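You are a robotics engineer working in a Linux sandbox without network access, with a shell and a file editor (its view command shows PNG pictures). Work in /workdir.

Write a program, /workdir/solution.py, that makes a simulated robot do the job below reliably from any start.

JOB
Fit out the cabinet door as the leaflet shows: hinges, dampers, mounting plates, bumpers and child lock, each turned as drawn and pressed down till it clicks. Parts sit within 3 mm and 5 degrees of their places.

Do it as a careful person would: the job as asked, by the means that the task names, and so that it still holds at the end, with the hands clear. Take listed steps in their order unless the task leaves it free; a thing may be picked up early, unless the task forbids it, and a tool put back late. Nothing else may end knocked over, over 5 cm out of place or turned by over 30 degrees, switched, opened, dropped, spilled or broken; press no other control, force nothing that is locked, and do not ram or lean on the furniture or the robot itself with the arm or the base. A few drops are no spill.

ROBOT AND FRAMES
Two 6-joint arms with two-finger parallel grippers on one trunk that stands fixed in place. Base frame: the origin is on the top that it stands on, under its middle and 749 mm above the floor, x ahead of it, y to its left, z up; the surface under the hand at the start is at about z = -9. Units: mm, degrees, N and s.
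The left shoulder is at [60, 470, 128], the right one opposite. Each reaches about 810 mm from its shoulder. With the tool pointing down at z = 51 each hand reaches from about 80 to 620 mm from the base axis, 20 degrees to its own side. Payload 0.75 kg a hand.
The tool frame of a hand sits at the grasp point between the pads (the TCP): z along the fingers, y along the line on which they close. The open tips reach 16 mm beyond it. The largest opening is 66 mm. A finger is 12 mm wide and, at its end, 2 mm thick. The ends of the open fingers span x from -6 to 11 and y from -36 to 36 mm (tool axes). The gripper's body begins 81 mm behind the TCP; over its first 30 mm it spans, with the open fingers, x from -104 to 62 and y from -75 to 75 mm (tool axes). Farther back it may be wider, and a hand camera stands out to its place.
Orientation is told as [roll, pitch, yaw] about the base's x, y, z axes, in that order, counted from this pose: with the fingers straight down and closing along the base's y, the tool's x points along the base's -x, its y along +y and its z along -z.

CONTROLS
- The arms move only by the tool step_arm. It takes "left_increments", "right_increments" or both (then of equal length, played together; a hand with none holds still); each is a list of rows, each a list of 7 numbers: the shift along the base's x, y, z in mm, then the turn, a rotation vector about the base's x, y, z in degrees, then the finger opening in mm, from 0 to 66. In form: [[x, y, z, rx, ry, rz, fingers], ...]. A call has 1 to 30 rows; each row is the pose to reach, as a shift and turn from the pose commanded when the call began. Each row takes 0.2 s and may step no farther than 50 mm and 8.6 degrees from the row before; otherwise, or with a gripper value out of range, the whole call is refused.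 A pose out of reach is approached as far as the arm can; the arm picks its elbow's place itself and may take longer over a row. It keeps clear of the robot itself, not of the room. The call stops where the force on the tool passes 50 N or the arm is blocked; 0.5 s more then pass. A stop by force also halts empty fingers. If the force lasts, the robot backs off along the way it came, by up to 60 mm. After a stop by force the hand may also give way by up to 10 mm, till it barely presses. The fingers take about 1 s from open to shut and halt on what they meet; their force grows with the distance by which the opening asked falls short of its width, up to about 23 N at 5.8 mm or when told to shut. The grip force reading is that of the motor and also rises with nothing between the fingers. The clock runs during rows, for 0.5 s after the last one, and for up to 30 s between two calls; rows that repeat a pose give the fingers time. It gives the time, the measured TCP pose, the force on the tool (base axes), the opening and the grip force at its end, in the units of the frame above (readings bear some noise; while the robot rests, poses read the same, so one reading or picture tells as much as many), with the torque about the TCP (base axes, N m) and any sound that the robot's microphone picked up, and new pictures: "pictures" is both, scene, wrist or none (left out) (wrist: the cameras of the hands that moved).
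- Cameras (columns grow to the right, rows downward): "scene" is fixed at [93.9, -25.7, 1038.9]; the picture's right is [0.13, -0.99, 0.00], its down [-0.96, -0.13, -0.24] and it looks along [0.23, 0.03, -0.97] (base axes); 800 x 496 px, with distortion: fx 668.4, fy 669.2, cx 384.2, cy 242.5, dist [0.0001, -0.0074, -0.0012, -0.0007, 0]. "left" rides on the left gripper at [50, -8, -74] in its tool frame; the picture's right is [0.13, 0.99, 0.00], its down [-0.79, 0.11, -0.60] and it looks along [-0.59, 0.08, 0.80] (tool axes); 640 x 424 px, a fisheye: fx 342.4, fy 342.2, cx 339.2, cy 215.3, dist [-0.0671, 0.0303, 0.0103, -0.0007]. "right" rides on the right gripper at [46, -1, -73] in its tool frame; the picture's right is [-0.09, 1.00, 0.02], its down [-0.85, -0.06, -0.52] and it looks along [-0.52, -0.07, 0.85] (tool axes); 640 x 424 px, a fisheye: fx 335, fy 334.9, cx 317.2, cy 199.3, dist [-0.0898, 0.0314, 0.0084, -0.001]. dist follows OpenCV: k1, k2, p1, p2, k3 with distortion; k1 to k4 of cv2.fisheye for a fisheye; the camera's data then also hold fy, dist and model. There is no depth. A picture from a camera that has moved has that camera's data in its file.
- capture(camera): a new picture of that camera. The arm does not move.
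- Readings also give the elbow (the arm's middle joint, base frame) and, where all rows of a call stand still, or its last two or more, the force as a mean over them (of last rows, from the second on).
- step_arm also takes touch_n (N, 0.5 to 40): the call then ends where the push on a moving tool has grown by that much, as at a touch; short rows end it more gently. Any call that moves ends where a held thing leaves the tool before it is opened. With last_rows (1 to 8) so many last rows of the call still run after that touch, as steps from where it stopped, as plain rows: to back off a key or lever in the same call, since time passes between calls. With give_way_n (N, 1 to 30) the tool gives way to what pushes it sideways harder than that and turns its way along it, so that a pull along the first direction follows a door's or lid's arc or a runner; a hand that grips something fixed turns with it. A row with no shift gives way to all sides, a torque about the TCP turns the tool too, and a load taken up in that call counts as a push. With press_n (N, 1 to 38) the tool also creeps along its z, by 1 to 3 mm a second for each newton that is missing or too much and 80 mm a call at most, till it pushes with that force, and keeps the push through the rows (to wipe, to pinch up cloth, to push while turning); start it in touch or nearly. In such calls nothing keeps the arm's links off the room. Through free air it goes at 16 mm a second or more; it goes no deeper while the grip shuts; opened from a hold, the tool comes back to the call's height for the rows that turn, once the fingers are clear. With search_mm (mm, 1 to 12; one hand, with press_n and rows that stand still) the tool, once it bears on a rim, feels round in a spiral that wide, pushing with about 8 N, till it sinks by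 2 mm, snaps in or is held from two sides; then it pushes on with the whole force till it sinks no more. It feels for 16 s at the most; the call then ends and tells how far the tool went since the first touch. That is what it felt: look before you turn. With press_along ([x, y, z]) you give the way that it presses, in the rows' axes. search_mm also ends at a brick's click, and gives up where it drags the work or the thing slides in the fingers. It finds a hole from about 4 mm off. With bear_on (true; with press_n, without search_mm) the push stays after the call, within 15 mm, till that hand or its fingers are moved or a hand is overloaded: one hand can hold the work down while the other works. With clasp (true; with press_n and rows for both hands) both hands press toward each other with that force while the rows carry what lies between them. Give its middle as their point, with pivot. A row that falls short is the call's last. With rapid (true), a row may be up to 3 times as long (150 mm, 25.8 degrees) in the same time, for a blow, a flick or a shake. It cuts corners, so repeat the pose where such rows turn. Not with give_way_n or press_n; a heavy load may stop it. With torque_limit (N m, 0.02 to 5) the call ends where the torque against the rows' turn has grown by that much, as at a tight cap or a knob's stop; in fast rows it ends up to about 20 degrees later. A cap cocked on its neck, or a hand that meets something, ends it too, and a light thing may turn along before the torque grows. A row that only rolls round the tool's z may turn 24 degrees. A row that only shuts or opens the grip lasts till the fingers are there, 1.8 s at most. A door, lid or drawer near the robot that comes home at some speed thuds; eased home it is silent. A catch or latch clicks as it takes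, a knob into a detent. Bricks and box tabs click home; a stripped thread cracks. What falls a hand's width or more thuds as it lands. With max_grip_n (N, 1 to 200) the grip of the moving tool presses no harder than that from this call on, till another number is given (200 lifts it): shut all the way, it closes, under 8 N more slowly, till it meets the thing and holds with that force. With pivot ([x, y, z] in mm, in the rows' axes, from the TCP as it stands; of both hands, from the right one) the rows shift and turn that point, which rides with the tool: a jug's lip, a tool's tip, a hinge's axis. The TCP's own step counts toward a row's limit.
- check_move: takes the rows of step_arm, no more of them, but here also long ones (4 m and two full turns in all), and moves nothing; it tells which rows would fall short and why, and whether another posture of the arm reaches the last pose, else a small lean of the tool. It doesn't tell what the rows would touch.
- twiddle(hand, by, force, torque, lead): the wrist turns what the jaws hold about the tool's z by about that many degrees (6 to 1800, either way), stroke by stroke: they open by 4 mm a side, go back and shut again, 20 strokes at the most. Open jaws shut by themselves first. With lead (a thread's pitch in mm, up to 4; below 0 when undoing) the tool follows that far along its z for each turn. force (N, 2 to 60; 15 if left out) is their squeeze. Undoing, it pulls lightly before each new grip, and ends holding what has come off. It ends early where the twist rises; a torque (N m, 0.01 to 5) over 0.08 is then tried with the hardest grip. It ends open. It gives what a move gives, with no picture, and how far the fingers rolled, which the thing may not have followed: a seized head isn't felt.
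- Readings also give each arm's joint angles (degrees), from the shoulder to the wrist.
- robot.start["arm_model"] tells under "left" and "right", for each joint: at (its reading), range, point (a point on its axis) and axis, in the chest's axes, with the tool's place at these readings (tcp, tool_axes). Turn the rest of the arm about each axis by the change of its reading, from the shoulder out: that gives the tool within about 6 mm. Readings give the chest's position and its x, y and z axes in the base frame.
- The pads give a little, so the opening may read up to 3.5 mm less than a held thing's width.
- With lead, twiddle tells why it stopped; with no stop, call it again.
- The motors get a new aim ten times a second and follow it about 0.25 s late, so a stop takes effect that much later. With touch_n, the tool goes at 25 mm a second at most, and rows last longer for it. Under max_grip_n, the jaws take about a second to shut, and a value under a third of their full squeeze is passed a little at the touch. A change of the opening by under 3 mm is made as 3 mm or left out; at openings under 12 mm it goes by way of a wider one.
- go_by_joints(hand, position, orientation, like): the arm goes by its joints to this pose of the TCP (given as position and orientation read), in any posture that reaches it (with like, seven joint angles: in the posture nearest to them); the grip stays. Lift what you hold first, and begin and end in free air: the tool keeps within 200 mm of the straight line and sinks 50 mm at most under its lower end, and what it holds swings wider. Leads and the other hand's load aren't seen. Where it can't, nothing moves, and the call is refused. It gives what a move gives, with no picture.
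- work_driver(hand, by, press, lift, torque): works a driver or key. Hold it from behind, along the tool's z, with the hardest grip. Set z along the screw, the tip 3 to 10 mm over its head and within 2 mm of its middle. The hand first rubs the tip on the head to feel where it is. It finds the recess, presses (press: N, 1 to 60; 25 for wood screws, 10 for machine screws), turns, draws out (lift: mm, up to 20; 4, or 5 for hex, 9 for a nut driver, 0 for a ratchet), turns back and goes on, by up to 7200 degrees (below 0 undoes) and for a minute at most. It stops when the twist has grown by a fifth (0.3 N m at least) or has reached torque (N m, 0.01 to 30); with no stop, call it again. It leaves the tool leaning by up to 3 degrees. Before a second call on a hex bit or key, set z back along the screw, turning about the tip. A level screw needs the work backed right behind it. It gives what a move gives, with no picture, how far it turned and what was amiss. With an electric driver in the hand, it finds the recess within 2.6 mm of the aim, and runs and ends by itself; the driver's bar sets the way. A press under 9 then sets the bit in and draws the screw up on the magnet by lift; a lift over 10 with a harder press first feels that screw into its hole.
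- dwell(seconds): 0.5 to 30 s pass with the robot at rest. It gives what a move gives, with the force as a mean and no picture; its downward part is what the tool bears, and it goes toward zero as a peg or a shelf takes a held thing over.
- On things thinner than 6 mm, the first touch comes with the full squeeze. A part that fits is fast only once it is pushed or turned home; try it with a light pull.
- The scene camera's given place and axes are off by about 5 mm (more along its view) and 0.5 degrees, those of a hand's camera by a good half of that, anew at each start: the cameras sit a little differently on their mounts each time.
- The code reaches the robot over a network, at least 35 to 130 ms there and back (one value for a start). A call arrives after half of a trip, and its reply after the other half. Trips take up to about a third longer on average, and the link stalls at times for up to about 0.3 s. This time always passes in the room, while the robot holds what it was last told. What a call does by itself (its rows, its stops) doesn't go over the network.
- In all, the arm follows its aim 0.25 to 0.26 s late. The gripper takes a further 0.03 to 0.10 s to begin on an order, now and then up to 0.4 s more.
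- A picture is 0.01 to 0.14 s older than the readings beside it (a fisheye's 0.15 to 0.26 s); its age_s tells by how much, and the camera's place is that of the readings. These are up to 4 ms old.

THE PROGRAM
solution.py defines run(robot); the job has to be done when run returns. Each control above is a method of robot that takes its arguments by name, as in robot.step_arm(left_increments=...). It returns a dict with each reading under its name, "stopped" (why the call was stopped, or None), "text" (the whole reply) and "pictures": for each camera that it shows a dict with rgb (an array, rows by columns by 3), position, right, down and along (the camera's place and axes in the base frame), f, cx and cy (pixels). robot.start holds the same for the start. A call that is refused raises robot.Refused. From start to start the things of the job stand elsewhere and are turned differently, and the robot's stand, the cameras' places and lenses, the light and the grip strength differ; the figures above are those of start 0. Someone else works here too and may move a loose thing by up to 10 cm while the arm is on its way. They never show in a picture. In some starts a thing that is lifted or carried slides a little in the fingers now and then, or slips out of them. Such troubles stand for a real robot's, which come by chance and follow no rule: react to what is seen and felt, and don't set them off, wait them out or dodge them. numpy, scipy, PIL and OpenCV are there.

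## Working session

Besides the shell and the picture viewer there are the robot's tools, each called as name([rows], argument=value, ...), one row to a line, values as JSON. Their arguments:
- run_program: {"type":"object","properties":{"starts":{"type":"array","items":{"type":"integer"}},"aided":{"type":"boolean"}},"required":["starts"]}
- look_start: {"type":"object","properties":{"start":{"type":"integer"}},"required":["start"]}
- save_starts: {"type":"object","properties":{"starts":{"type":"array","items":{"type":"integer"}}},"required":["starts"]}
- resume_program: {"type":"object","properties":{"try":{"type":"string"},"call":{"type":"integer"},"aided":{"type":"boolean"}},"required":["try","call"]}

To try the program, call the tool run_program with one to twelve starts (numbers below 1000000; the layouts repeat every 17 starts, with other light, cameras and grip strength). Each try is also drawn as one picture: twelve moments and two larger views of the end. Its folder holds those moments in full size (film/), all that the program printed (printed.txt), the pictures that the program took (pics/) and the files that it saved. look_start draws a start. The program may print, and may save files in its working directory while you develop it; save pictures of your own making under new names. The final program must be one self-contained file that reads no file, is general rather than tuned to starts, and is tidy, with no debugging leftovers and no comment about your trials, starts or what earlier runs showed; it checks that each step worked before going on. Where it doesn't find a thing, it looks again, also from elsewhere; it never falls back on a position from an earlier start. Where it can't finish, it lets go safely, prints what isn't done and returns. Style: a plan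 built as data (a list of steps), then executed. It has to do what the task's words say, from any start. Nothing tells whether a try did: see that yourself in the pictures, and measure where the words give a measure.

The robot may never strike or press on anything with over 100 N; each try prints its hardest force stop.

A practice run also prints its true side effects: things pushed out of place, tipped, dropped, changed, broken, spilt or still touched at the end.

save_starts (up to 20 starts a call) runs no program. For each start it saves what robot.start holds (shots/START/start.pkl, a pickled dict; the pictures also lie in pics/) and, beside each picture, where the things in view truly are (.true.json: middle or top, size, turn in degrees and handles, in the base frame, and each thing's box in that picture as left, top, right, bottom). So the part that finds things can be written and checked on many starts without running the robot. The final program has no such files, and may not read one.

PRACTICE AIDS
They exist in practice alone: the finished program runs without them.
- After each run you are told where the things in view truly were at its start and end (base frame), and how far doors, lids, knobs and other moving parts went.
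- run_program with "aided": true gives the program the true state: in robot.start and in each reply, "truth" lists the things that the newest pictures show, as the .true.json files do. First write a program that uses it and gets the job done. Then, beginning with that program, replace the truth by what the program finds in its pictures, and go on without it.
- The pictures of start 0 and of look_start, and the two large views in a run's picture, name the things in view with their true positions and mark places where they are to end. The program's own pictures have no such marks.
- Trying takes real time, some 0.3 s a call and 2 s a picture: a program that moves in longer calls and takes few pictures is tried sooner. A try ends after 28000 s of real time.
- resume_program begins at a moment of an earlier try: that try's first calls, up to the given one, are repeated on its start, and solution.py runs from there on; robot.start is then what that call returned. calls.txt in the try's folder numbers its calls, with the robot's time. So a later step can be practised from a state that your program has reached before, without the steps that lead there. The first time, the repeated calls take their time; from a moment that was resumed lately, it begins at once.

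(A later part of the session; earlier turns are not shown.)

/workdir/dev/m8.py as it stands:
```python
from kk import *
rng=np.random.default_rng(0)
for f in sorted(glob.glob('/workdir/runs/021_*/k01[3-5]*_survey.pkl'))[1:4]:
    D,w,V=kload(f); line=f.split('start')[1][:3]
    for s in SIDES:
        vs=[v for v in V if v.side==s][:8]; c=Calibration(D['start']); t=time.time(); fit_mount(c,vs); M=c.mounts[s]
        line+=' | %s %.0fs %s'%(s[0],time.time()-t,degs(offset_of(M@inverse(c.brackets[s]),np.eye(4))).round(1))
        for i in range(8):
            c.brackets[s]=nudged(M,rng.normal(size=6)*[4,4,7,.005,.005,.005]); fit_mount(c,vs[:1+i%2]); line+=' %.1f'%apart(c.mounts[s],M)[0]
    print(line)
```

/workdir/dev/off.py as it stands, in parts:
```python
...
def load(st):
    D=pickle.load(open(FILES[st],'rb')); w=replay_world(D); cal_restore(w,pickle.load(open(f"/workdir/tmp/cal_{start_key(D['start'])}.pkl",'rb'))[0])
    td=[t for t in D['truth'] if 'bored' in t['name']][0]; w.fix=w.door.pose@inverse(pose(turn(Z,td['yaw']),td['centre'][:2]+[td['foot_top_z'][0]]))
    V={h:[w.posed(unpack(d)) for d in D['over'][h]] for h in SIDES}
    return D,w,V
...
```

```bash
cd /workdir && cat lg; grep -n "first mounting\|second mounting\|first bumper" runs/021_start154/log.txt; awk '/first mounting/,/first bumper/' runs/021_start154/log.txt | cut -c1-230 | grep -v "examine\|  at\|  shut" | head -70
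```

```text
#!/bin/bash
sed 's/{[dlr] [0-9][^}<:]*}//; s/\b[dlr] [01]\.[0-9][0-9]\/-\?[0-9]* [0-9.]* \?//g; s/  */ /g; s/\[ /[/g; s/-0\. /0 /g; s/\. / /g' /workdir/runs/$1/log.txt | grep '^ \?[0-9]' | cut -c1-${3:-170} | sed -n "${2:-1,\$}p"
82: 968  612 ===== fit the first mounting plate 
123:1449  920 ===== fit the second mounting plate 
136:1544  984 ===== fit the first bumper {<heard: snap>}
 968  612 ===== fit the first mounting plate 
 996  626 plan R7 (305,-219)up+0+0+1 t10^ o7 c0.2 > SEAT t10^ o7 c0.3 
1008  633 pick 0.67/28 [-0.2  0.1 -0.   0.1 -0.2  0.1] {d 0.88/33 0.4 r 0.77/92 0.3 d 0.87/25 0.4 r 0.71/77 0.5}
1021  644 load 0.75/24 [-0.1  0.1 -0.1  0.3  0.5 -0.6] gap 6.3 {still 0.70/21}
1021  644 release R7  > SEAT t10^ o7 c0.3 
1027  647 load 0.70/21  gap 6.3 {d 0.91/112 0.3 l 0.79/27 1.5 r 0.73/67 0.6 still 0.70/21}
1030  650 load 0.67/20  gap 6.3 {d 0.91/119 0.3 l 0.81/19 0.3 r 0.70/63 0.5 still 0.67/20}
1038  658   gauge [0.  1.1 0.1] sight -0.98 [ 2.4  3.6 11.3] 
1046  666   tap [0. 0.] [-0.  -1.3 -6.5] [ 0.2 -0.2 -0.2] [-1.  -2.1  1.8] 
1051  669   down [-1.  -4.2  0.3] [1.  1.3 2.1] clicks 0 {2:22.7 2:11.1 2:0.3}
1071  684 TROUBLE the plate is not where it was 
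1220  778 lacking [] 
1241  790 plan R10 (449,-110)up+0-1+0 t3 o7 c0.7 > (310,31)up+0-1+0 t4 o7 c0.8 | L10 t25v o7 c0.8 > SEAT t40^ o7 c0.9 
1254  797 pick 0.70/42 [ 0.1  0.4 -0.  -0.2  0.4 -0.1] {d 0.88/77 0.2 r 0.80/37 0.4 d 0.92/41 0.4 r 0.78/30 0.4}
1266  808 load 0.69/47 [-0.2 -0.3 -0.3  0.5  0.9  0.1] gap 9.3 {still 0.59/33}
1266  808 release R10  > (312,31)up+0-1+0 t5 o7 c0.8 | L10 t25v o7 c0.8 > SEAT t40^ o7 c0.9 
1278  812 load 0.67/44 [-0.   0.4 -0.  -0.7 -1.  -0.3] gap 9.3 {d 0.84/125 0.4 l 0.90/29 0.1 r 0.76/38 0.8 still 0.59/32}
1282  816 load 0.66/42  gap 9.3 {d 0.78/110 0.3 still 0.66/42}
1289  823   down [-0.1 -0.6  0. ] [-2.6 -5.2  4.8] clicks 0 
1327  841 plan L10 (312,30)up+0-1+0 t26v o7 c0.8 > SEAT t40^ o7 c0.9 
1341  848 pick 0.49/12 [-0.3  0.2  0.  -0.4  0.1 -1.5] {d 0.92/129 0.5 r 0.56/24 0.5 d 0.93/144 0.4 r 0.56/11 0.3}
1354  859 load 0.64/18 [-0.1  0.  -0.  -0.   1.  -0.1] gap 9.3 {still 0.59/16}
1354  859 release L10  > SEAT t41^ o7 c1.0 
1366  863 load 0.72/23  gap 9.3 {d 0.87/32 0.5 r 0.88/74 1.4 still 0.72/23}
1369  866 load 0.72/23  gap 9.3 {d 0.88/36 0.5 r 0.87/71 0.6 still 0.72/23}
1378  874   gauge [-0.6 -1.5 -0. ] sight -1.00 [ 3.5 -2.9  7.2] 
1387  882   tap [0. 0.] [-0.4  0.6 -5.2] [-0.1 -0.1  0.2] [ 2.1 -2.3  3.6] 
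1396  889   down [-0.7  0.2  2.8] [ 0.4  2.7 12.4] clicks 0 {2:25.9 2:16.5 2:7.2 2:3.2 6:3.2 10:3.0 14:2.8}
1446  918 press right tilt 0 [-1.   0.4  0.3] [ 2.5  2.  13.5] clicks 1 {d 0.94/55 0.1 r 0.79/63 0.1 2:1.8 6:1.1 <heard: snap> 10:0.3}
1449  920 ===== fit the second mounting plate 
1475  935 plan L7 (318,376)up+0+0+1 t9^ o7 c0.2 > SEAT t10^ o7 c0.5 
1488  943 pick 0.59/19 [-0.  -0.1 -0.  -0.  -0.1 -0.3] {l 0.74/57 0.3 l 0.71/56 0.3}
1502  955 load 0.64/17 [ 0.1  0.1  0.1  0.6  0.3 -1.1] gap 6.3 {still 0.52/10}
1502  955 release L7  > SEAT t10^ o7 c0.5 
1514  959 load 0.67/20 [ 0.1  0.4  0.   0.1 -0.5 -0.6] gap 6.3 {d 0.89/82 2.0 l 0.94/26 0.7 r 0.77/41 0.5 still 0.60/15}
1517  962 load 0.64/18  gap 6.3 {d 0.89/85 0.6 r 0.76/40 0.5 still 0.64/18}
1525  968   gauge [0.6 0.3 2.7] sight -0.98 [  3.5 -13.5   1.5] 
1533  976   tap [0. 0.] [ 0.1  0.2 -4.1] [-0.2  0.1 -0.3] [  4.1 -15.4   2. ] 
1540  981   down [-0.3  0.5 -1.2] [ 1.3 -4.4  5.4] clicks 0 {2:26.8 2:22.9 2:19.5 2:6.6 2:-1.2}
1544  984 ===== fit the first bumper {<heard: snap>}
```

```bash
cd /workdir && for r in runs/021_*; do echo $r; awk '/first mounting/,/first bumper/' $r/log.txt | grep "  down\|  tap\|gauge\|TROUBLE" | cut -c1-200; done | head -120
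```

```text
runs/021_start133
1057  689   gauge [ 1.8 -2.3  5. ] sight -0.99 [-0.3 -0.2 10.4] 
1065  697   tap [0. 0.] [-1.  -3.1 -0.7] [-0.5 -0.5 -0.2] [-0.4 -0.7 10.7] 
1071  704   tap [0. 0.] [ 1.6 -2.  -0.8] [-0.3 -0.3 -0. ] [-0.8 -3.3  9.8] 
1078  711   tap [0. 0.] [-0.5 -0.2 -4.2] [-0.2 -0.  -0.1] [ 0.9 -0.6  2. ] 
1084  716   down [ 1.2 -0.1  0.9] [ 1.7 -0.7  4.1] clicks 0 {2:30.5 2:21.2 2:11.6 2:2.7 2:0.9}
1105  732 TROUBLE the plate is not where it was 
1343  883   down [ 0.6 -0.3 -0.4] [0.  4.2 5.5] clicks 0 
1406  933   gauge [ 0.  -0.1  0.4] sight -0.99 [ 0.8 -2.2  9.1] 
1414  941   tap [0. 0.] [ 0.7 -0.3 -0.4] [-0.2 -0.   0.1] [ 1.9 -2.1 11.4] 
1421  948   tap [-0.2  0.2] [ 0.2 -0.3 -0.4] [-0.4 -0.4 -0.1] [ 2.4 -1.7 13.9] 
1428  955   tap [-0.5  0.5] [-0.2 -0.7 -0.3] [-0.3 -0.4  0. ] [ 2.4 -0.7 10.6] 
1435  962   tap [-0.2  0.8] [ 0.1 -0.2 -0.4] [-0.1 -0.3 -0.1] [ 1.6 -2.1 12.5] 
1441  969   tap [-0.5  0.8] [-1.2  0.2 -0.6] [-0.2 -0.   0. ] [ 2.5 -3.6 11.4] 
1448  976   tap [0. 1.] [-0.5  0.6 -0.6] [-0.1 -0.  -0.2] [ 2.7 -1.  11.9] 
1454  983   tap [0.8 1. ] [ 2.   1.6 -4.2] [ 0.1 -0.3  0.2] [ 1.2 -1.6  3.1] 
1460  988   down [1.  2.1 1.3] [-0.4 -2.   7.3] clicks 0 {2:30.7 2:22.2 2:13.2 2:3.0 2:1.3}
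1567 1064   gauge [ 0.8  1.2 -1. ] sight -0.98 [-0.9 -2.8  3.3] 
1575 1072   tap [0. 0.] [-0.1  1.  -3. ] [ 0.1  0.  -0.1] [0.8 1.2 3.3] 
1584 1078   down [-0.4  1.   2.8] [ 3.3  2.8 13.9] clicks 0 {2:27.1 2:13.4 2:2.8 6:2.8 10:2.8 14:2.8}
runs/021_start138
1062  740   gauge [ 1.9 -0.6  0.2] sight -0.99 [ 0.2  2.5 11.7] 
1071  748   tap [0. 0.] [-0.9  0.1 -5.2] [ 0.1 -0.3 -0.3] [1.5 1.1 2.4] 
1076  752   down [-1.9 -0.1  1.4] [2.1 1.2 8.5] clicks 0 {2:29.3 2:19.1 2:8.2 2:1.4}
1181  830   gauge [ 0.7 -0.7  0.5] sight -1.00 [-0.9  0.7 11.5] 
1189  838   tap [0. 0.] [ 0.1  0.2 -4.1] [0.4 0.2 0.2] [-0.7 -0.8  3.1] 
1194  842   down [0.1 0.6 1.5] [ 0.7 -2.8  6.2] clicks 0 {2:29.6 2:19.6 2:9.7 2:1.5}
runs/021_start139
runs/021_start147
1131  769   gauge [ 1.3 -0.8 -0.4] sight -0.99 [ 2.5 -2.8 10.7] 
1140  777   tap [0. 0.] [-0.1  1.3 -4.4] [-0.   0.1  0. ] [ 0.7 -1.5  2.4] 
1145  781   down [0.1 0.6 1.4] [ 1.9 -1.5  9.8] clicks 0 {2:29.2 2:18.1 2:7.8 2:1.4}
1264  856   gauge [0.4 0.8 1.5] sight -0.99 [1.3 1.9 6.3] 
1272  864   tap [0. 0.] [ 0.3 -0.6 -5. ] [-0.1  0.2 -0. ] [-2.2 -2.8  1.8] 
1278  868   down [0.3 0.2 1.6] [3.  2.  7.7] clicks 0 {2:28.9 2:18.4 2:9.1 2:1.6}
runs/021_start148
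1017  678   gauge [-0.2 -0.4  0.5] sight -0.98 [ 5.7 -2.6  7.9] 
1025  686   tap [0. 0.] [ 1.3  1.1 -2.9] [ 0.2 -0.1  0.3] [11.8 -7.5  1.7] 
1032  691   down [1.7 1.8 1.5] [ 6.1 -3.8  9.7] clicks 0 {2:34.8 2:24.5 2:14.0 2:4.3 2:1.5}
1150  773   gauge [ 1.2  1.5 -0.1] sight -0.99 [-0.1 -0.4  4.1] 
1158  781   tap [0. 0.] [ 0.6  0.5 -1.8] [ 0.2 -0.2 -0. ] [2.4 2.  4.7] 
1164  785   down [-0.2  0.3  1.6] [-0.1  0.3  5.9] clicks 0 {2:29.7 2:17.8 2:5.8 2:1.6}
runs/021_start151
1323  900   gauge [ 0.6 -1.4  0.4] sight -0.99 [ 8.8 -6.9  1.3] 
1330  908   tap [0. 0.] [-0.4 -0.8 -1. ] [ 0.1 -0.2  0. ] [ 9.4 -7.2  1.7] 
1337  914   tap [0.2 0.2] [-0.2 -0.1  1.7] [ 0.  -0.1  0.1] [ 9.2 -7.5  1.3] 
1344  921   tap [0.5 0.5] [-0.2  0.2 -2.8] [-0.1  0.3 -0.1] [ 4.6 -2.1 10.6] 
1349  925   down [-0.8  0.6  1.7] [ 2.5 -1.2  5.5] clicks 0 {2:32.3 2:21.0 2:10.0 2:1.7}
1454 1000   gauge [ 0.2  0.4 -0.3] sight -1.00 [11.2  8.8  3.2] 
1462 1008   tap [0. 0.] [ 0.6 -0.1 -2.9] [ 0.4  0.2 -0.1] [10.7 10.2  2.6] 
1470 1015   down [-0.1  0.   1.3] [ 4.1  4.9 10.1] clicks 0 {2:38.0 2:35.5 2:32.0 2:30.1 2:26.5 2:12.7 2:1.3}
runs/021_start152
1164  737   gauge [2.6 0.2 1.2] sight -1.00 [ 2.3 -0.3  4.5] 
1173  745   tap [0. 0.] [-0.1 -0.2 -4.8] [-0.1 -0.   0.3] [ 0.9 -1.1  3.3] 
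1181  751   down [-0.3 -0.5  2.6] [-1.8  4.2 12.1] clicks 0 {2:24.8 2:13.0 2:3.1 6:2.7 10:2.6 14:2.6}
1322  831   gauge [0.3 1.1 1.5] sight -0.99 [ 3.1  5.6 10.4] 
1329  839   tap [0. 0.] [ 1.9 -0.8 -4.1] [ 0.1  0.  -0.1] [1.2 2.4 3.4] 
1336  844   down [ 0.6 -1.1  1.4] [1.  5.4 9. ] clicks 0 {2:30.5 2:24.3 2:16.8 2:8.7 2:1.4}
runs/021_start154
1038  658   gauge [0.  1.1 0.1] sight -0.98 [ 2.4  3.6 11.3] 
1046  666   tap [0. 0.] [-0.  -1.3 -6.5] [ 0.2 -0.2 -0.2] [-1.  -2.1  1.8] 
1051  669   down [-1.  -4.2  0.3] [1.  1.3 2.1] clicks 0 {2:22.7 2:11.1 2:0.3}
1071  684 TROUBLE the plate is not where it was 
1289  823   down [-0.1 -0.6  0. ] [-2.6 -5.2  4.8] clicks 0 
1378  874   gauge [-0.6 -1.5 -0. ] sight -1.00 [ 3.5 -2.9  7.2] 
1387  882   tap [0. 0.] [-0.4  0.6 -5.2] [-0.1 -0.1  0.2] [ 2.1 -2.3  3.6] 
1396  889   down [-0.7  0.2  2.8] [ 0.4  2.7 12.4] clicks 0 {2:25.9 2:16.5 2:7.2 2:3.2 6:3.2 10:3.0 14:2.8}
1525  968   gauge [0.6 0.3 2.7] sight -0.98 [  3.5 -13.5   1.5] 
1533  976   tap [0. 0.] [ 0.1  0.2 -4.1] [-0.2  0.1 -0.3] [  4.1 -15.4   2. ] 
1540  981   down [-0.3  0.5 -1.2] [ 1.3 -4.4  5.4] clicks 0 {2:26.8 2:22.9 2:19.5 2:6.6 2:-1.2}
```

```bash
cd /workdir && cat src/30_models.py | sed -n 1,148p
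```

```text
# ---------------------------------------------------------------- the things, in mm at nominal size

DOOR_TOP, BOARD_TOP = 21.0, 24.0
CUP_BORES = [(-90.0, 92.5), (90.0, 92.5)]
BUMPER_BORES = [(-132.0, -98.0), (132.0, -98.0)]
LOCK_BORE = (0.0, -85.0)


def bores(holes, height):
    return [(circle((x, y, height), r, count=32 if r > 6 else 16), Z, "hole") for x, y, r in holes]


def hinge_holes(x, y):
    return [(x, y, 17.3), (x - 22.5, y - 9.5, 3.7), (x + 22.5, y - 9.5, 3.7)]


def lock_holes(x, y):
    return [(x - 16, y, 4.8), (x + 16, y, 2.7)]


def door_model():
    """Origin on the table under its middle; the hinges sit along +y."""
    solids = [box((-150, 150), (-115, 115), (2, 16), "white")]
    for side in (-1, 1):
        solids += [box((-150, 150), (side * 58, side * 115), (16, DOOR_TOP), "white"),
                   box((side * 93.1, side * 150), (-58, 58), (16, DOOR_TOP), "white")]
    holes = lock_holes(*LOCK_BORE) + [(x, y, 2.4) for x, y in BUMPER_BORES]
    holes += [hole for centre in CUP_BORES for hole in hinge_holes(*centre)]
    return solids, bores(holes, DOOR_TOP) + [(rectangle((-35, 35), (-14, 10), 16), Z, "blue")]


def board_model(side):
    """A board with places for the parts; the left one is the right one's mirror image, without the lock's."""
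    solids = [box((-90, 90), (-110, 110), (2, BOARD_TOP), "wood"),
              box((side * 33, side * 51), (-12.3, 2.5), (BOARD_TOP, 36), "wood")]
    holes = [(side * -50, -5, 8.8), (side * -50, -75, 3.2), *hinge_holes(0, 65)] + lock_holes(40, -75) * (side > 0)
    return solids, bores(holes, BOARD_TOP) + [(rectangle((side * 36, side * 48), (-9.3, -0.5), 36), Z, "hole")]


def hinge_model():
    """Origin under the flange, on the cup's axis; the arm's channel faces +y."""
    wing = [circle((x, y, z), 7, count=16) for x in (-24, 24) for y in (-11.9, -6.9) for z in (0, 2)]
    solids = [rod((0, 0, 0), (0, 0, -11), 17.2, "steel", chamfer=1.2),
              rod((0, 0, 0), (0, 0, 2), 18.3, "steel"),
              Solid(np.vstack(wing), "steel"),
              box((-6.8, 6.8), (3.2, 13.2), (2, 10.8), "grey"),
              box((-8.9, 8.9), (3.0, 16.6), (10.8, 64.6), "steel", 0.8),
              box((-8.9, 8.9), (16.6, 22.3), (17, 21.7), "steel", 0.5)]
    marks = [(rectangle((-6.4, 6.4), (-14.3, -3.5), 2), Z, "hole")]
    marks += [(circle((0, 3, z), 3.2, -Y, 16), -Y, "steel") for z in (34.7, 53.1)]
    for side in (-1, 1):
        solids += [rod((side * 22.5, -9.5, 0), (side * 22.5, -9.5, -10.2), 3.7, "steel", chamfer=0.8),
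                   box((side * 6.1, side * 8.9), (16.6, 22.3), (21.7, 66), "steel", 0.5)]
        marks.append((circle((side * 22.5, -9.5, 2.5), 3.7, Z, 16), Z, "steel"))
    return solids, marks


def damper_model():
    """Origin under the middle of the body; the plunger points along +y."""
    solids = [box((-11.9, 11.9), (-8.95, 8.95), (0, 19.2), "grey", chamfer=2.5),
              box((-6, 6), (-2.9, 6.9), (-7.4, 0), "grey", 0.6),
              rod((0, 8.95, 13.4), (0, 12.5, 13.4), 3.9, "orange", 0.5)]
    return solids, [(rectangle((-4.1, 4.1), (0.85, 8.15), 19.3), Z, "orange")]


def plate_model():
    """Origin under the stem; the dowels point along +y."""
    solids = [box((-5.35, 5.35), (-3.7, 3.7), (0, 52), "steel", 0.7),
              box((-24.8, 24.8), (3.7, 6.3), (22.2, 42.2), "steel", 0.7)]
    solids += [rod((x, 6.3, 32.2), (x, 16.6, 32.2), 4, "white", chamfer=0.8) for x in (-16, 16)]
    return solids, []


def bumper_model():
    """Origin under the head."""
    return [rod((0, 0, 0), (0, 0, 9), 6.9, "brown", chamfer=0.8),
            rod((0, 0, 0), (0, 0, -8), 2.45, "brown", chamfer=0.9)], []


def lock_model():
    """Origin under the middle of the body; the hook points along -y."""
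    hook = [(x, y, z) for x in (-7.8, 7.8) for y, z in ((1.9, 30), (-10.7, 30), (-2.1, 40), (1.9, 40))]
    return [box((-23, 23), (-13, 13), (0, 16), "white", chamfer=2.6),
            rod((-16, 0, 0), (-16, 0, -10), 4.7, "white", chamfer=0.9),
            rod((16, 0, 0), (16, 0, -10), 2.7, "white", chamfer=0.9),
            box((-7.8, 7.8), (-2.1, 1.9), (16, 30), "red"), Solid(hook, "red")], []


ROBOT_COLUMNS = [(0, 0, 115, 60), (0, 0, 900, 25), (60, 470, 170, 78), (60, -470, 170, 78), (60, 470, 9, 98), (60, -470, 9, 98)]
TIP = np.array([3.4, 0.2, 15.85])       # the middle between the fingertips, in the tool frame
FINGER_SECTIONS = [(15.85, -1.57, 8.42, -0.05, 1.7), (-42, -22.4, 19.8, 5.76, 27.5),
                   (-51, -26, 28, 6.6, 31.5), (-66, -28, 30, 8, 34)]


def finger_pair(gap, sections):
    """A stretch of both fingers in the tool frame; a section is z, two x and two distances from the opening."""
    return [Solid([(x, 0.2 + side * (gap / 2 + y), z) for z, x0, x1, y0, y1 in sections
                   for x in (x0, x1) for y in (y0, y1)], "black") for side in (-1, 1)]


def fingers(gap):
    return finger_pair(gap, FINGER_SECTIONS[:2])


def finger_roots(gap):
    return finger_pair(gap, FINGER_SECTIONS[1:])


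@functools.cache
def hand_cloud(gap):
    """Points all over the hand in the tool frame, each with the radius that it stands for."""
    rows = []
    for z in (15.85, 13, 10, 7, 4, 0, -4, -8, -13, -18, -24, -30, -36, -42, -51, -58, -66):
        x0, x1, y0, y1 = (np.interp(z, *np.array(FINGER_SECTIONS)[::-1, [0, i]].T) for i in range(1, 5))
        rows += [(x, 0.2 + side * (gap / 2 + y), z, max(0, -z / 20))
                 for side in (-1, 1) for x in np.linspace(x0, x1, 5) for y in (y0, y1)]
    blocks = [((-30, 24), (-70, 70), (-86, -106)), ((50, 62), (-14, 14), (-78, -100)),
              ((-102, -40), (-16, 16), (-99, -135)), ((-30, 30), (-30, 30), (-120, -230)),
              ((-24, 24), (gap / 2 + 10, gap / 2 + 34), (-74, -74)), ((-24, 24), (-gap / 2 - 10, -gap / 2 - 34), (-74, -74))]
    for block in blocks:
        axes = [np.linspace(a, b, 1 + int(np.ceil(abs(b - a) / 18))) for a, b in block]
        rows += [(*p, 11) for p in itertools.product(*axes) if any(v in ends for v, ends in zip(p, block))]
    return np.array(rows)


SEATS = {
    "hinge": [(x, y, DOOR_TOP) for x, y in CUP_BORES],
    "damper": [(x, y - 10.9, DOOR_TOP + 2) for x, y in CUP_BORES],
    "plate": [(x, y + 20.6, DOOR_TOP + 21.7) for x, y in CUP_BORES],
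    "bumper": [(x, y, DOOR_TOP) for x, y in BUMPER_BORES],
    "lock": [(*LOCK_BORE, DOOR_TOP)],
}
HOLDERS = {
    ("left board", "plate"): [pose(turn(Z, yaw), (-42, -4.9, BOARD_TOP)) for yaw in (0, 180)],
    ("right board", "plate"): [pose(turn(Z, yaw), (42, -4.9, BOARD_TOP)) for yaw in (0, 180)],
    ("right board", "lock"): [pose(None, (40, -75, BOARD_TOP))],
}
COUNTS = {"hinge": 2, "plate": 2, "lock": 1, "damper": 2, "bumper": 2}
BOARDS = ("left board", "right board")
MODELS = {"door": door_model, "left board": lambda: board_model(-1), "right board": lambda: board_model(1),
          "hinge": hinge_model, "damper": damper_model, "plate": plate_model, "bumper": bumper_model, "lock": lock_model}


@functools.cache
def nominal_shape(kind):
    return Shape(*MODELS[kind](), spacing={"hinge": 1.5, "plate": 1.5, "lock": 1.5, "damper": 1, "bumper": 1}.get(kind, 3))
```

```bash
cd /workdir && cat src/76_parts.py
```

```text
# ---------------------------------------------------------------- finding the parts

def plain_pixels(world, view):
    """The pixels in which only a bare, level face should show."""
    rays = view.rays(np.mgrid[:view.rgb.shape[0]:2, :view.rgb.shape[1]:2][::-1].reshape(2, -1).T)
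    depths = (world.table - view.eye[2]) / np.minimum(rays[:, 2], -1e-3)
    plain = rays[:, 2] < -0.6
    for thing in world.things:
        back = inverse(thing.pose)
        depth, material = thing.shape.cast(apply(back, view.eye), rays @ back[:3, :3].T)
        bare = np.isin(material, ("white", "wood")) & (thing in world.slabs.values())
        plain, depths = plain & (bare | (depth > depths)), np.minimum(depth, depths)
    points = view.eye + rays * depths[:, None]
    heights = points[:, 2].reshape(view.rgb[::2, ::2].shape[:2])
    level = cv2.morphologyEx(heights, cv2.MORPH_GRADIENT, np.ones((3, 3))) < 0.2
    plain = (plain & view.sees(points)).reshape(heights.shape) & level
    return cv2.erode(plain.astype(np.float32), np.ones((3, 3)))


def oddness(world, views, chart):
    """How much detail all the views show on each cell of a face that should be bare."""
    points = chart.points(world.floor(chart.places) + 6).reshape(-1, 3)
    total, count = np.zeros((2, len(points)))
    for view in views:
        image, plain = np.log(view.smooth[::2, ::2] + 10), plain_pixels(world, view)
        image = np.dstack([2.5 * image - 1.5 * image.mean(2, keepdims=True), np.ones_like(plain)]) * plain[..., None]
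        fine, broad = (cv2.GaussianBlur(image, (0, 0), sigma) + 1e-6 for sigma in (0.8, 2.5))
        detail = np.minimum(np.linalg.norm(fine / fine[..., 3:] - broad / broad[..., 3:], axis=2), 0.5)
        maps = cv2.GaussianBlur(np.dstack([detail * plain, plain]), (0, 0), 2.5)
        index = np.flatnonzero(unit(view.eye - points)[:, 2] > 0.65)
        index = index[world.screened(view).sees(points[index])]
        column, row = (view.project(points[index]) / 2).round().astype(int).T
        detail, share = maps[row, column].T
        weight = share * (250 / np.linalg.norm(view.eye - points[index], axis=1)) ** 4
        total[index] += weight * np.log(0.01 + detail / (share + 1e-3))
        count[index] += weight
    usual = np.median(total[count > 0.3] / count[count > 0.3])
    on_robot = (points[:, 0] < 180) & (abs(points[:, 1]) > 350)
    odd = (np.maximum(total - usual * count, 0) / (count + 0.15) * ~on_robot).reshape(chart.places.shape[:2])
    return cv2.morphologyEx(odd, cv2.MORPH_TOPHAT, np.ones((31, 31)))


def odd_spots(world, chart, odd, radius):
    """Places within reach where something of that radius stands out, and the larger holes; each with its oddness."""
    size = round(1.4 * radius / chart.CELL)
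    ring = cv2.circle(np.zeros((2 * size + 1, 2 * size + 1), np.uint8), (size, size), size, 1)
    odd = cv2.GaussianBlur(odd, (0, 0), 0.3 * (radius - 6) / chart.CELL)
    merits = odd - 0.7 * cv2.dilate(odd, ring)
    reach = np.min([np.linalg.norm(chart.places - arm.linkage.shoulder[:2], axis=2) for arm in world.arms], axis=0)
    peaks = (odd == cv2.dilate(odd, np.ones((11, 11)))) & (merits > 0.15) & (reach < 680)
    spots = sorted(zip(merits[peaks], chart.places[peaks]), key=lambda spot: -spot[0])[:12]
    spots += [(0.5, apply(slab.pose, hole.centre)[:2])
              for slab in world.slabs.values() for hole in slab.shape.holes if hole.radius > 9.8 * world.scale]
    return [(merit, np.r_[place, world.floor(place) + 6]) for merit, place in spots]


RESTS = {
    "hinge": [Z, (0, 0.94, -0.33), (0, 1, 0.05), (0, -0.98, 0.19), (0.77, -0.64, 0), (-0.77, -0.64, 0)],
    "damper": [Z, Y, X, -X, -Z, (0, -0.95, 0.3)],
    "plate": [Z, Y, (0, -0.79, -0.61), (0, -0.91, 0.41)],
    "bumper": [Z, Y, -Z, (0, 0.8, 0.6)],
    "lock": [Z, Y, -Y, X, -X, (0.87, 0, -0.5), (-0.87, 0, -0.5), (0, -0.92, -0.38)],
}


def all_round(count):
    """Directions spread evenly over a sphere."""
    z, yaw = np.linspace(1 - 1 / count, 1 / count - 1, count), 2.4 * np.arange(count)
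    return np.c_[np.sqrt(1 - z * z) * np.cos(yaw), np.sqrt(1 - z * z) * np.sin(yaw), z]


def leanings(kind):
    """The upward directions of a part that leans on something."""
    return [turn(X, degrees)[2] for degrees in range(18, 180, 18)] if kind == "bumper" else all_round(70)


def resting(up):
    """The shortest rotation that brings this direction of a part to the top."""
    return turn(X, 180) if up[2] < -0.999 else turn(unit(np.cross(up, Z)), angle(np.array(up), Z))


class Patch:
    """The edges around a place in one view, by direction, for trying outlines at many shifts at once."""

    BINS = 8

    def __init__(self, view, centre, radius, shifts):
        self.view, self.middle = view, view.project(centre)
        self.step = 1.2 * view.focal[0] / np.linalg.norm(centre - view.eye)
        moves = ((view.project(centre + shifts) - self.middle) / self.step).round().astype(int)
        reach, self.half = abs(moves).max(), round(1.3 * radius) + 4
        self.moves, size = moves + reach, self.half + reach
        pixels = self.middle + self.step * np.mgrid[-size:size + 1, -size:size + 1].T
        dx, dy = ((view.colours(pixels + way) - view.colours(pixels - way)) / 2 for way in 1.2 * np.eye(2))
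        floor = 0.035 * view.colours(pixels).mean(2) + view.grain
        ways = np.arange(self.BINS) * np.pi / self.BINS
        energy = np.array([((np.cos(way) * dx + np.sin(way) * dy) ** 2).sum(2) for way in ways], np.float32)
        strength = energy / (energy + floor.astype(np.float32) ** 2 + 4 * np.roll(energy, self.BINS // 2, axis=0))
        strength = np.array([(layer + cv2.dilate(layer, np.ones((3, 3)))) / 2 for layer in strength])
        self.windows = np.lib.stride_tricks.sliding_window_view(strength, (2 * reach + 1,) * 2, (1, 2))

    def merits(self, shape, T):
        """How well the shape's edges agree with the picture's at each shift."""
        trace = Trace(shape, T, self.view, 0)
        cells = ((trace.pixels - self.middle) / self.step).round().astype(int) + self.half
        column, row = np.clip(cells, 0, self.windows.shape[1] - 1).T
        way = (np.arctan2(*trace.normals.T[::-1]) / np.pi * self.BINS).round().astype(int) % self.BINS
        total = np.tensordot(trace.weights.astype(np.float32), self.windows[way, row, column], 1)
        return total[self.moves[:, 1], self.moves[:, 0]] - 0.45 * trace.weights.sum()


def pose_guesses(world, kind, spot, views, ups):
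    """Poses of a part near a spot with one of these directions upward, likeliest first."""
    shape = world.shapes[kind]
    radius = 8 + shape.radius / 2
    across = np.arange(-radius, radius + 1, 1.5)
    places = np.array([p for p in itertools.product(across, across) if np.hypot(*p) <= radius])
    floors = world.floor(spot[:2] + places)
    base = world.floor(spot[:2])
    heights = np.arange(max(floors.min() - 12, world.table), floors.max() + 7, 3)
    shifts = np.array([(*place, height - base) for height in heights for place in places])
    patches = [Patch(view.varied(screens=view.screens[:1]), np.r_[spot[:2], base + shape.half.min()], shape.radius, shifts)
               for view in views]
    guesses = []
    for up in ups:
        for yaw in range(0, 1 if kind == "bumper" and abs(up[2]) == 1 else 360, 15):
            rotation = turn(Z, yaw) @ resting(up)
            T = pose(rotation, np.r_[(spot - rotation @ shape.centre)[:2], base - (shape.corners @ rotation[2]).min()])
            merits = sum(patch.merits(shape, T) for patch in patches)
            guesses.append((merits.max(), shifted(T, shifts[merits.argmax()])))
    return [T for _, T in sorted(guesses, key=lambda guess: -guess[0])]


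def without_rims(world, view):
    """The view with the rims of the slabs' holes blanked, which could pass for round parts."""
    mask = view.field.astype(np.uint8)
    for slab in world.slabs.values():
        for hole in slab.shape.holes:
            for ring in (hole.points[:, 2] > hole.centre[2], hole.points[:, 2] < hole.centre[2]):
                pixels = view.project(apply(slab.pose, hole.points[ring])).round().astype(np.int32)
                cv2.polylines(mask, [cv2.convexHull(pixels)], True, 0, 4)
    return view.varied(field=mask > 0)


def plausible(world, shape, T):
    """Whether a part so placed rests on something and is inside nothing."""
    gaps = world.gaps(placed(shape.cloud, T))
    cores = np.array([(*solid.centre, 0) for solid in shape.solids])
    return gaps.min() < 2.5 and np.mean(gaps < -2) < 0.08 and np.mean(world.gaps(placed(cores, T)) < -0.5) < 0.3 + 0.4 / len(cores)


def recognise(world, kind, spot, views, ups, hints=()):
    """The best fit of such a part near a spot, from the likeliest poses and from those hinted at."""
    shape, best = world.shapes[kind], Fit(pose(None, spot))
    around = spot + np.array(list(itertools.product((-9, 9), (-9, 9), (0, 12))))
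    views = [without_rims(world, view) for view in best_views([world.screened(view) for view in views], around, 4)]
    if len(views) > 1:
        count, reaches = (8, (6, 4, 2)) if len(ups) < 10 else (20, (14, 9, 6, 4, 2))
        for T in [*hints, *pose_guesses(world, kind, spot, views, ups)[:count]]:
            fit = fit_shape(shape, T, views, stiffness(3, 10, pose(None, shape.centre)), reaches)
            if fit.merit + fit.evidence > best.merit + best.evidence and plausible(world, shape, fit.pose):
                best = fit
    return best


def close_views(world, spot, height):
    """Pictures of a spot from all round, with the hand at least that high over the table."""
    arm = world.nearest_arm(spot)
    if arm.load is None:
        arm.opening = 66.0
    cloud, postures = world.cloud(arm), []
    around = spot + np.array(list(itertools.product((-6, 0, 6), (-6, 0, 6), (0,))))
    for yaw in (-130, -45, 45, 130):
        choices = []
        for twist, lean, roll in itertools.product((0, -25, 25), (0, -15, 15, 35), (0, -15, 15)):
            for distance in (165, 190, 215, 245, 280):
                T = viewpoint(world, arm, spot, distance, yaw + twist, lean, roll, 26 if arm.load is None else 10)
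                eye, q = apply(T, world.calibration.mount(arm.side)[:3, 3]), arm.solve(T)
                hand = placed(cloud, T)
                if arm.linkage.margin(q) > 1 and hand[:, 2].min() > world.table + height and world.clearance(hand) > 22:
                    hidden = np.any([thing.hides(around, eye) for thing in world.things], axis=0).mean()
                    slant = abs(angle(eye - spot, Z) - 27)
                    choices.append((distance + 120 * hidden + 1.5 * slant + 0.4 * np.abs([twist, lean, roll]).sum(), q))
                    break
        postures += [q for _, q in sorted(choices, key=lambda choice: choice[0])[:1]]
    views = []
    for q in sorted(postures, key=lambda q: q[5] * -np.sign(arm.joints[5])):
        world.travel(arm, q)
        views.append(world.look(arm))
    return views


def find_parts(world, views):
    """Adds the lacking parts that the views show plainly; returns the doubtful spots with their promise."""
    chart, doubts = Chart(), []
    for kind in world.lacking():
        for odd, spot in odd_spots(world, chart, oddness(world, views, chart), world.shapes[kind].radius):
            if kind in world.lacking():
                fit = recognise(world, kind, spot, views, RESTS[kind])
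                part = Thing(kind, world.shapes[kind], fit.pose)
                if fit.merit > 12 and kind != "bumper" and not world.searches(part.centre):
                    world.parts.append(part)
                else:
                    doubts.append((min(fit.evidence, 12) + 8 * odd - 5 * world.searches(spot), kind, spot))
    return doubts


def examine(world, spot, former=None):
    """Looks closely at a spot and returns the part that is there: the one that was thought to be, or a lacking one."""
    views = close_views(world, spot, 110 if {"hinge", "plate"} & set(world.lacking()) else 55)
    watch(world, views)
    kinds, hints, fits = world.lacking(), [], []
    if former:
        world.parts.remove(former)
        kinds, hints = [former.kind], [former.pose]
    for ups in (RESTS.get, leanings):
        fits += [(kind, recognise(world, kind, spot, views, ups(kind), hints)) for kind in kinds]
        kind, fit = max(fits, key=lambda item: item[1].merit + item[1].evidence)
        if fit.score > 0.5 and fit.merit >= 6:
            break
    say("examine", spot.round(), kind, len(views), len(fits), "%.2f/%d/%d" % (fit.score, fit.merit, fit.evidence), "up", fit.pose[2, :3], *(["off", degs(offset_of(fit.pose, former.pose))] if former else []))  #D
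    keep("examine", views, world, kind=kind, pose=fit.pose, spot=spot, hints=hints)  #D
    if fit.evidence < 6 or fit.score < (0.33 if kind == "bumper" else 0.41):
        world.searched.append(spot)
        return None
    world.parts.append(replace(former, pose=fit.pose) if former else Thing(kind, world.shapes[kind], fit.pose))
    return world.parts[-1]


def seek_parts(world, views):
    """Finds the lacking parts in views from above, with a closer look at the likeliest spots."""
    visited = []
    world.surveys.append(None)
    for _, kind, spot in sorted(find_parts(world, views), key=lambda doubt: -doubt[0]):
        known = visited + [part.centre for part in world.parts]
        if kind in world.lacking() and len(visited) < 8 and all(np.linalg.norm((spot - other)[:2]) > 14 for other in known):
            visited.append(spot)
            examine(world, spot)
    world.surveys[-1] = world.lacking()
    say("lacking", world.lacking())  #D


def is_gone(world, part, views):
    """Whether the views show that a part is no longer where it was."""
    views = best_views([world.screened(view, part) for view in views], apply(part.pose, part.shape.cloud[::9, :3]), 4)
    return fit_shape(part.shape, part.pose, views, stiffness(1, 2), (3, 2)).merit < 0


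def survey(world):
    """Looks over the whole table for what has been moved or lost."""
    views = [view for arm in world.arms for view in overflight(world, arm)]
    keep("survey", views, world)  #D
    for slab in world.slabs.values():
        if (fit := locate(world, slab, views)) and fit.score > 0.5:
            world.shift(slab, fit.pose)
    find_boards(world, views)
    world.parts = [part for part in world.parts if part.clicked or not is_gone(world, part, views)]
    world.stale = False
    seek_parts(world, views)
```

```bash
cd /workdir && cat src/50_kinematics.py | sed -n 70,161p; cat dev/kk.py; cat dev/ed.py
```

```text
    joints: np.ndarray
    slab: str
    relative: np.ndarray
    scale: float
    information: np.ndarray
    linear: tuple = None


class Calibration:
    """Least-squares estimate of the arms' errors, the things' scale and the slabs' places on the table."""

    def __init__(self, start):
        self.blocks, self.sightings = {}, []
        self.values, self.expected, self.spreads = np.zeros((3, 0))
        self.linkages = {side: Linkage(side) for side in SIDES}
        self.brackets = {}      # the cameras' given places in the tool frame
        for side in SIDES:
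            picture = start["pictures"][side]
            axes = Rotation.from_matrix(np.array([picture[k] for k in ("right", "down", "along")]).T).as_matrix()
            self.brackets[side] = inverse(read_tool(start, side)) @ pose(axes, picture["position"])
            self.declare(side + " joints", np.zeros(6), [1.5, 1.5, 1.5, 3, 3, 4])
            self.declare(side + " stand", np.zeros(5), [4, 4, 2, 0.006, 0.006])
            self.declare(side + " mount", np.zeros(6), [0.2, 0.2, 0.4, 0.002, 0.002, 0.001])
        self.mounts = dict(self.brackets)
        self.declare("table", [-5], [15])
        self.declare("scale", [1], [0.06])

    def declare(self, name, expected, spreads):
        self.blocks[name] = np.arange(len(expected)) + len(self.values)
        self.values = np.r_[self.values, expected]
        self.expected = np.r_[self.expected, expected]
        self.spreads = np.r_[self.spreads, spreads]

    def __getitem__(self, name):
        return self.values[self.blocks[name]]

    def stand(self, side):
        shoulder, error = self.linkages[side].shoulder, self[side + " stand"]
        return nudged(pose(None, shoulder), np.r_[error, 0]) @ pose(None, -shoulder)

    def tool(self, side, joints):
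        """The tool's true pose at these joint readings."""
        return self.stand(side) @ self.linkages[side].tool(joints + self[side + " joints"])

    def joints(self, side, T):
        """The joint readings that put the tool truly at T."""
        return self.linkages[side].joints(inverse(self.stand(side)) @ T) - self[side + " joints"]

    def mount(self, side):
        return nudged(np.eye(4), self[side + " mount"]) @ self.mounts[side]

    def slab(self, name):
        x, y, yaw = self[name]
        return pose(turn(Z, yaw), (x, y, self["table"][0]))

    def _error(self, sighting):
        camera = self.tool(sighting.side, sighting.joints) @ self.mount(sighting.side)
        seen = pose(sighting.relative[:3, :3], sighting.relative[:3, 3] * self["scale"][0] / sighting.scale)
        return offset_of(self.slab(sighting.slab), camera @ seen)

    def _linearise(self, sighting):
        names = [sighting.side + end for end in (" joints", " stand", " mount")] + ["table", "scale", sighting.slab]
        index = np.concatenate([self.blocks[name] for name in names])
        error, columns = self._error(sighting), []
        for i in index:
            self.values[i] += 1e-4
            columns.append((self._error(sighting) - error) / 1e-4)
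            self.values[i] -= 1e-4
        slopes = np.array(columns).T
        sighting.linear = index, slopes, error - slopes @ self.values[index]

    def add(self, side, joints, slab, camera, fit, scale):
        noise = np.linalg.inv(stiffness(0.25, 0.08, inverse(fit.pose) @ camera))
        information = fit.information @ np.linalg.inv(np.eye(6) + noise @ fit.information)
        self.sightings.append(Sighting(side, joints, slab, inverse(camera) @ fit.pose, scale, information))
        early = sum(s.side == side for s in self.sightings) <= 12
        for robust in (False, True, True):
            for sighting in self.sightings[0 if early else -1:]:
                self._linearise(sighting)
            self._solve(robust)

    def _solve(self, robust):
        matrix, vector = np.diag(self.spreads ** -2), self.expected * self.spreads ** -2
        for sighting in self.sightings:
            index, slopes, constant = sighting.linear
            error = slopes @ self.values[index] + constant
            weighted = slopes.T @ sighting.information / (1 + robust * (error @ sighting.information @ error) / 20)
            matrix[np.ix_(index, index)] += weighted @ slopes
            vector[index] -= weighted @ constant
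        self.values = np.linalg.solve(matrix, vector)


from lib import *
class Fake: pass
def kload(f):
    D=pickle.load(open(f,'rb')); r=Fake(); r.start=D['start']; w=World(r); world_restore(w,D['world'])
    V=[]
    for d in D['views']:
        v=w.posed(View({**d,'rgb':cv2.imdecode(d['png'],1)},d['side'],d['joints'],d['gap'])); V.append(v)
    return D,w,V
def kf(run,n): return glob.glob('/workdir/runs/%s/k%04d_*.pkl'%(run,n))[0]
def kshow(run,ns,n=330,cols=4):
    ims=[]
    for i in ns:
        D,w,V=kload(kf(run,i)); sh=w.shapes[D['kind']]
        for v in V:
            items=[(sh,D['pose'])]+([(sh,D['before'])] if 'before' in D else [])
            im=overlay(v,items,n,half=None if 'spot' not in D else max(45,sh.radius*2.2)); cv2.putText(im,str(i),(3,14),0,.5,(255,0,0)); ims.append(im)
    sheet(ims,cols)
if __name__=='__main__': kshow(sys.argv[1],[int(a) for a in sys.argv[2:]])
def edit(p, *pairs):
    p='/workdir/src/'+p if '/' not in p else p
    s=open(p).read()
    for a,b in pairs:
        assert a in s, (p,a)
        s=s.replace(a,b,1)
    open(p,'w').write(s)
def between(p, a, b, new):
    p='/workdir/src/'+p if '/' not in p else p
    s=open(p).read(); i=s.index(a); j=s.index(b,i) if b else len(s)
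    open(p,'w').write(s[:i]+new+s[j:])
```

```bash
cd /workdir/dev && export OMP_NUM_THREADS=1 OPENBLAS_NUM_THREADS=1 && nproc && cat > m9.py <<'E'
import pickle,glob,numpy as np
np.set_printoptions(precision=2,suppress=True,linewidth=200)
for r in sorted(glob.glob('/workdir/runs/019_*')+glob.glob('/workdir/runs/02*')):
    fs=sorted(glob.glob(r+'/k0*_survey.pkl'))
    if not fs: continue
    v=pickle.load(open(fs[0],'rb'))['world']['v']
    print(r[-12:], *[v['values'][v['blocks'][s+' mount']] for s in ('left','right')])
E
python3 m9.py; time python3 m8.py
```

```text
1
019_start122 [-0.02  0.07  0.15  0.   -0.   -0.  ] [ 0.03 -0.01 -0.08 -0.   -0.    0.  ]
019_start126 [-0.15 -0.04 -0.01  0.    0.    0.  ] [-0.17  0.07  0.17 -0.    0.   -0.  ]
019_start127 [-0.06  0.07 -0.19  0.    0.   -0.  ] [ 0.13  0.03 -0.17 -0.   -0.    0.  ]
019_start131 [-0.01 -0.02  0.02  0.    0.    0.  ] [ 0.03  0.06  0.06  0.    0.   -0.  ]
019_start134 [-0.15 -0.03  0.19 -0.    0.   -0.  ] [-0.13  0.1   0.22 -0.    0.   -0.  ]
019_start135 [ 0.04 -0.04  0.13  0.    0.    0.  ] [ 0.1  -0.04 -0.05 -0.   -0.   -0.  ]
019_start137 [ 0.03 -0.14  0.15  0.    0.    0.  ] [ 0.09  0.06 -0.05  0.   -0.    0.  ]
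021_start133 [-0.03  0.04  0.09  0.   -0.   -0.  ] [ 0.    0.02 -0.37  0.    0.    0.  ]
021_start138 [-0.07  0.13  0.13  0.    0.   -0.  ] [-0.11 -0.04 -0.06 -0.    0.   -0.  ]
021_start139 [-0.   -0.    0.28  0.   -0.   -0.  ] [ 1.45  1.49 -2.88  0.01  0.    0.  ]
021_start147 [-0.11  0.11  0.05  0.    0.    0.  ] [-0.02  0.04  0.22  0.   -0.   -0.  ]
021_start148 [-0.03 -0.05  0.02  0.    0.    0.  ] [-0.    0.06  0.17  0.    0.   -0.  ]
021_start151 [ 0.06 -0.05 -0.02  0.    0.   -0.  ] [-0.03  0.   -0.06 -0.    0.   -0.  ]
021_start152 [-0.17  0.01  0.06  0.   -0.    0.  ] [-0.04 -0.03 -0.17 -0.   -0.   -0.  ]
021_start154 [ 0.07 -0.12 -0.02  0.   -0.    0.  ] [ 0.  -0.   0.1  0.  -0.   0. ]
138 | l 5s [-2.4  1.5 -3.4 -0.4  0.2 -0.1] 0.0 0.0 0.0 0.0 0.0 0.0 0.1 0.0 | r 5s [-0.7 -0.9  1.7  0.  -0.4  0.1] 0.1 0.0 0.1 0.0 0.1 0.0 0.1 0.0
139 | l 5s [-1.1  0.8 -1.8 -0.  -0.2  0. ] 0.1 0.1 0.0 0.0 0.0 0.1 0.1 0.0 | r 5s [ 7.3 -0.9 -6.9 -0.  -0.   0.3] 0.1 0.0 0.1 0.0 0.1 0.1 0.1 0.1
147 | l 5s [-0.2  1.1 -4.7 -0.1  0.2 -0.4] 0.1 0.1 0.0 0.0 0.1 0.0 0.2 0.2 | r 5s [ 2.6  2.2  0.9  0.1 -0.3 -0. ] 0.2 0.1 0.1 0.0 0.1 0.0 0.1 0.0
real	1m22.917s
user	1m22.555s
sys	0m0.118s
```

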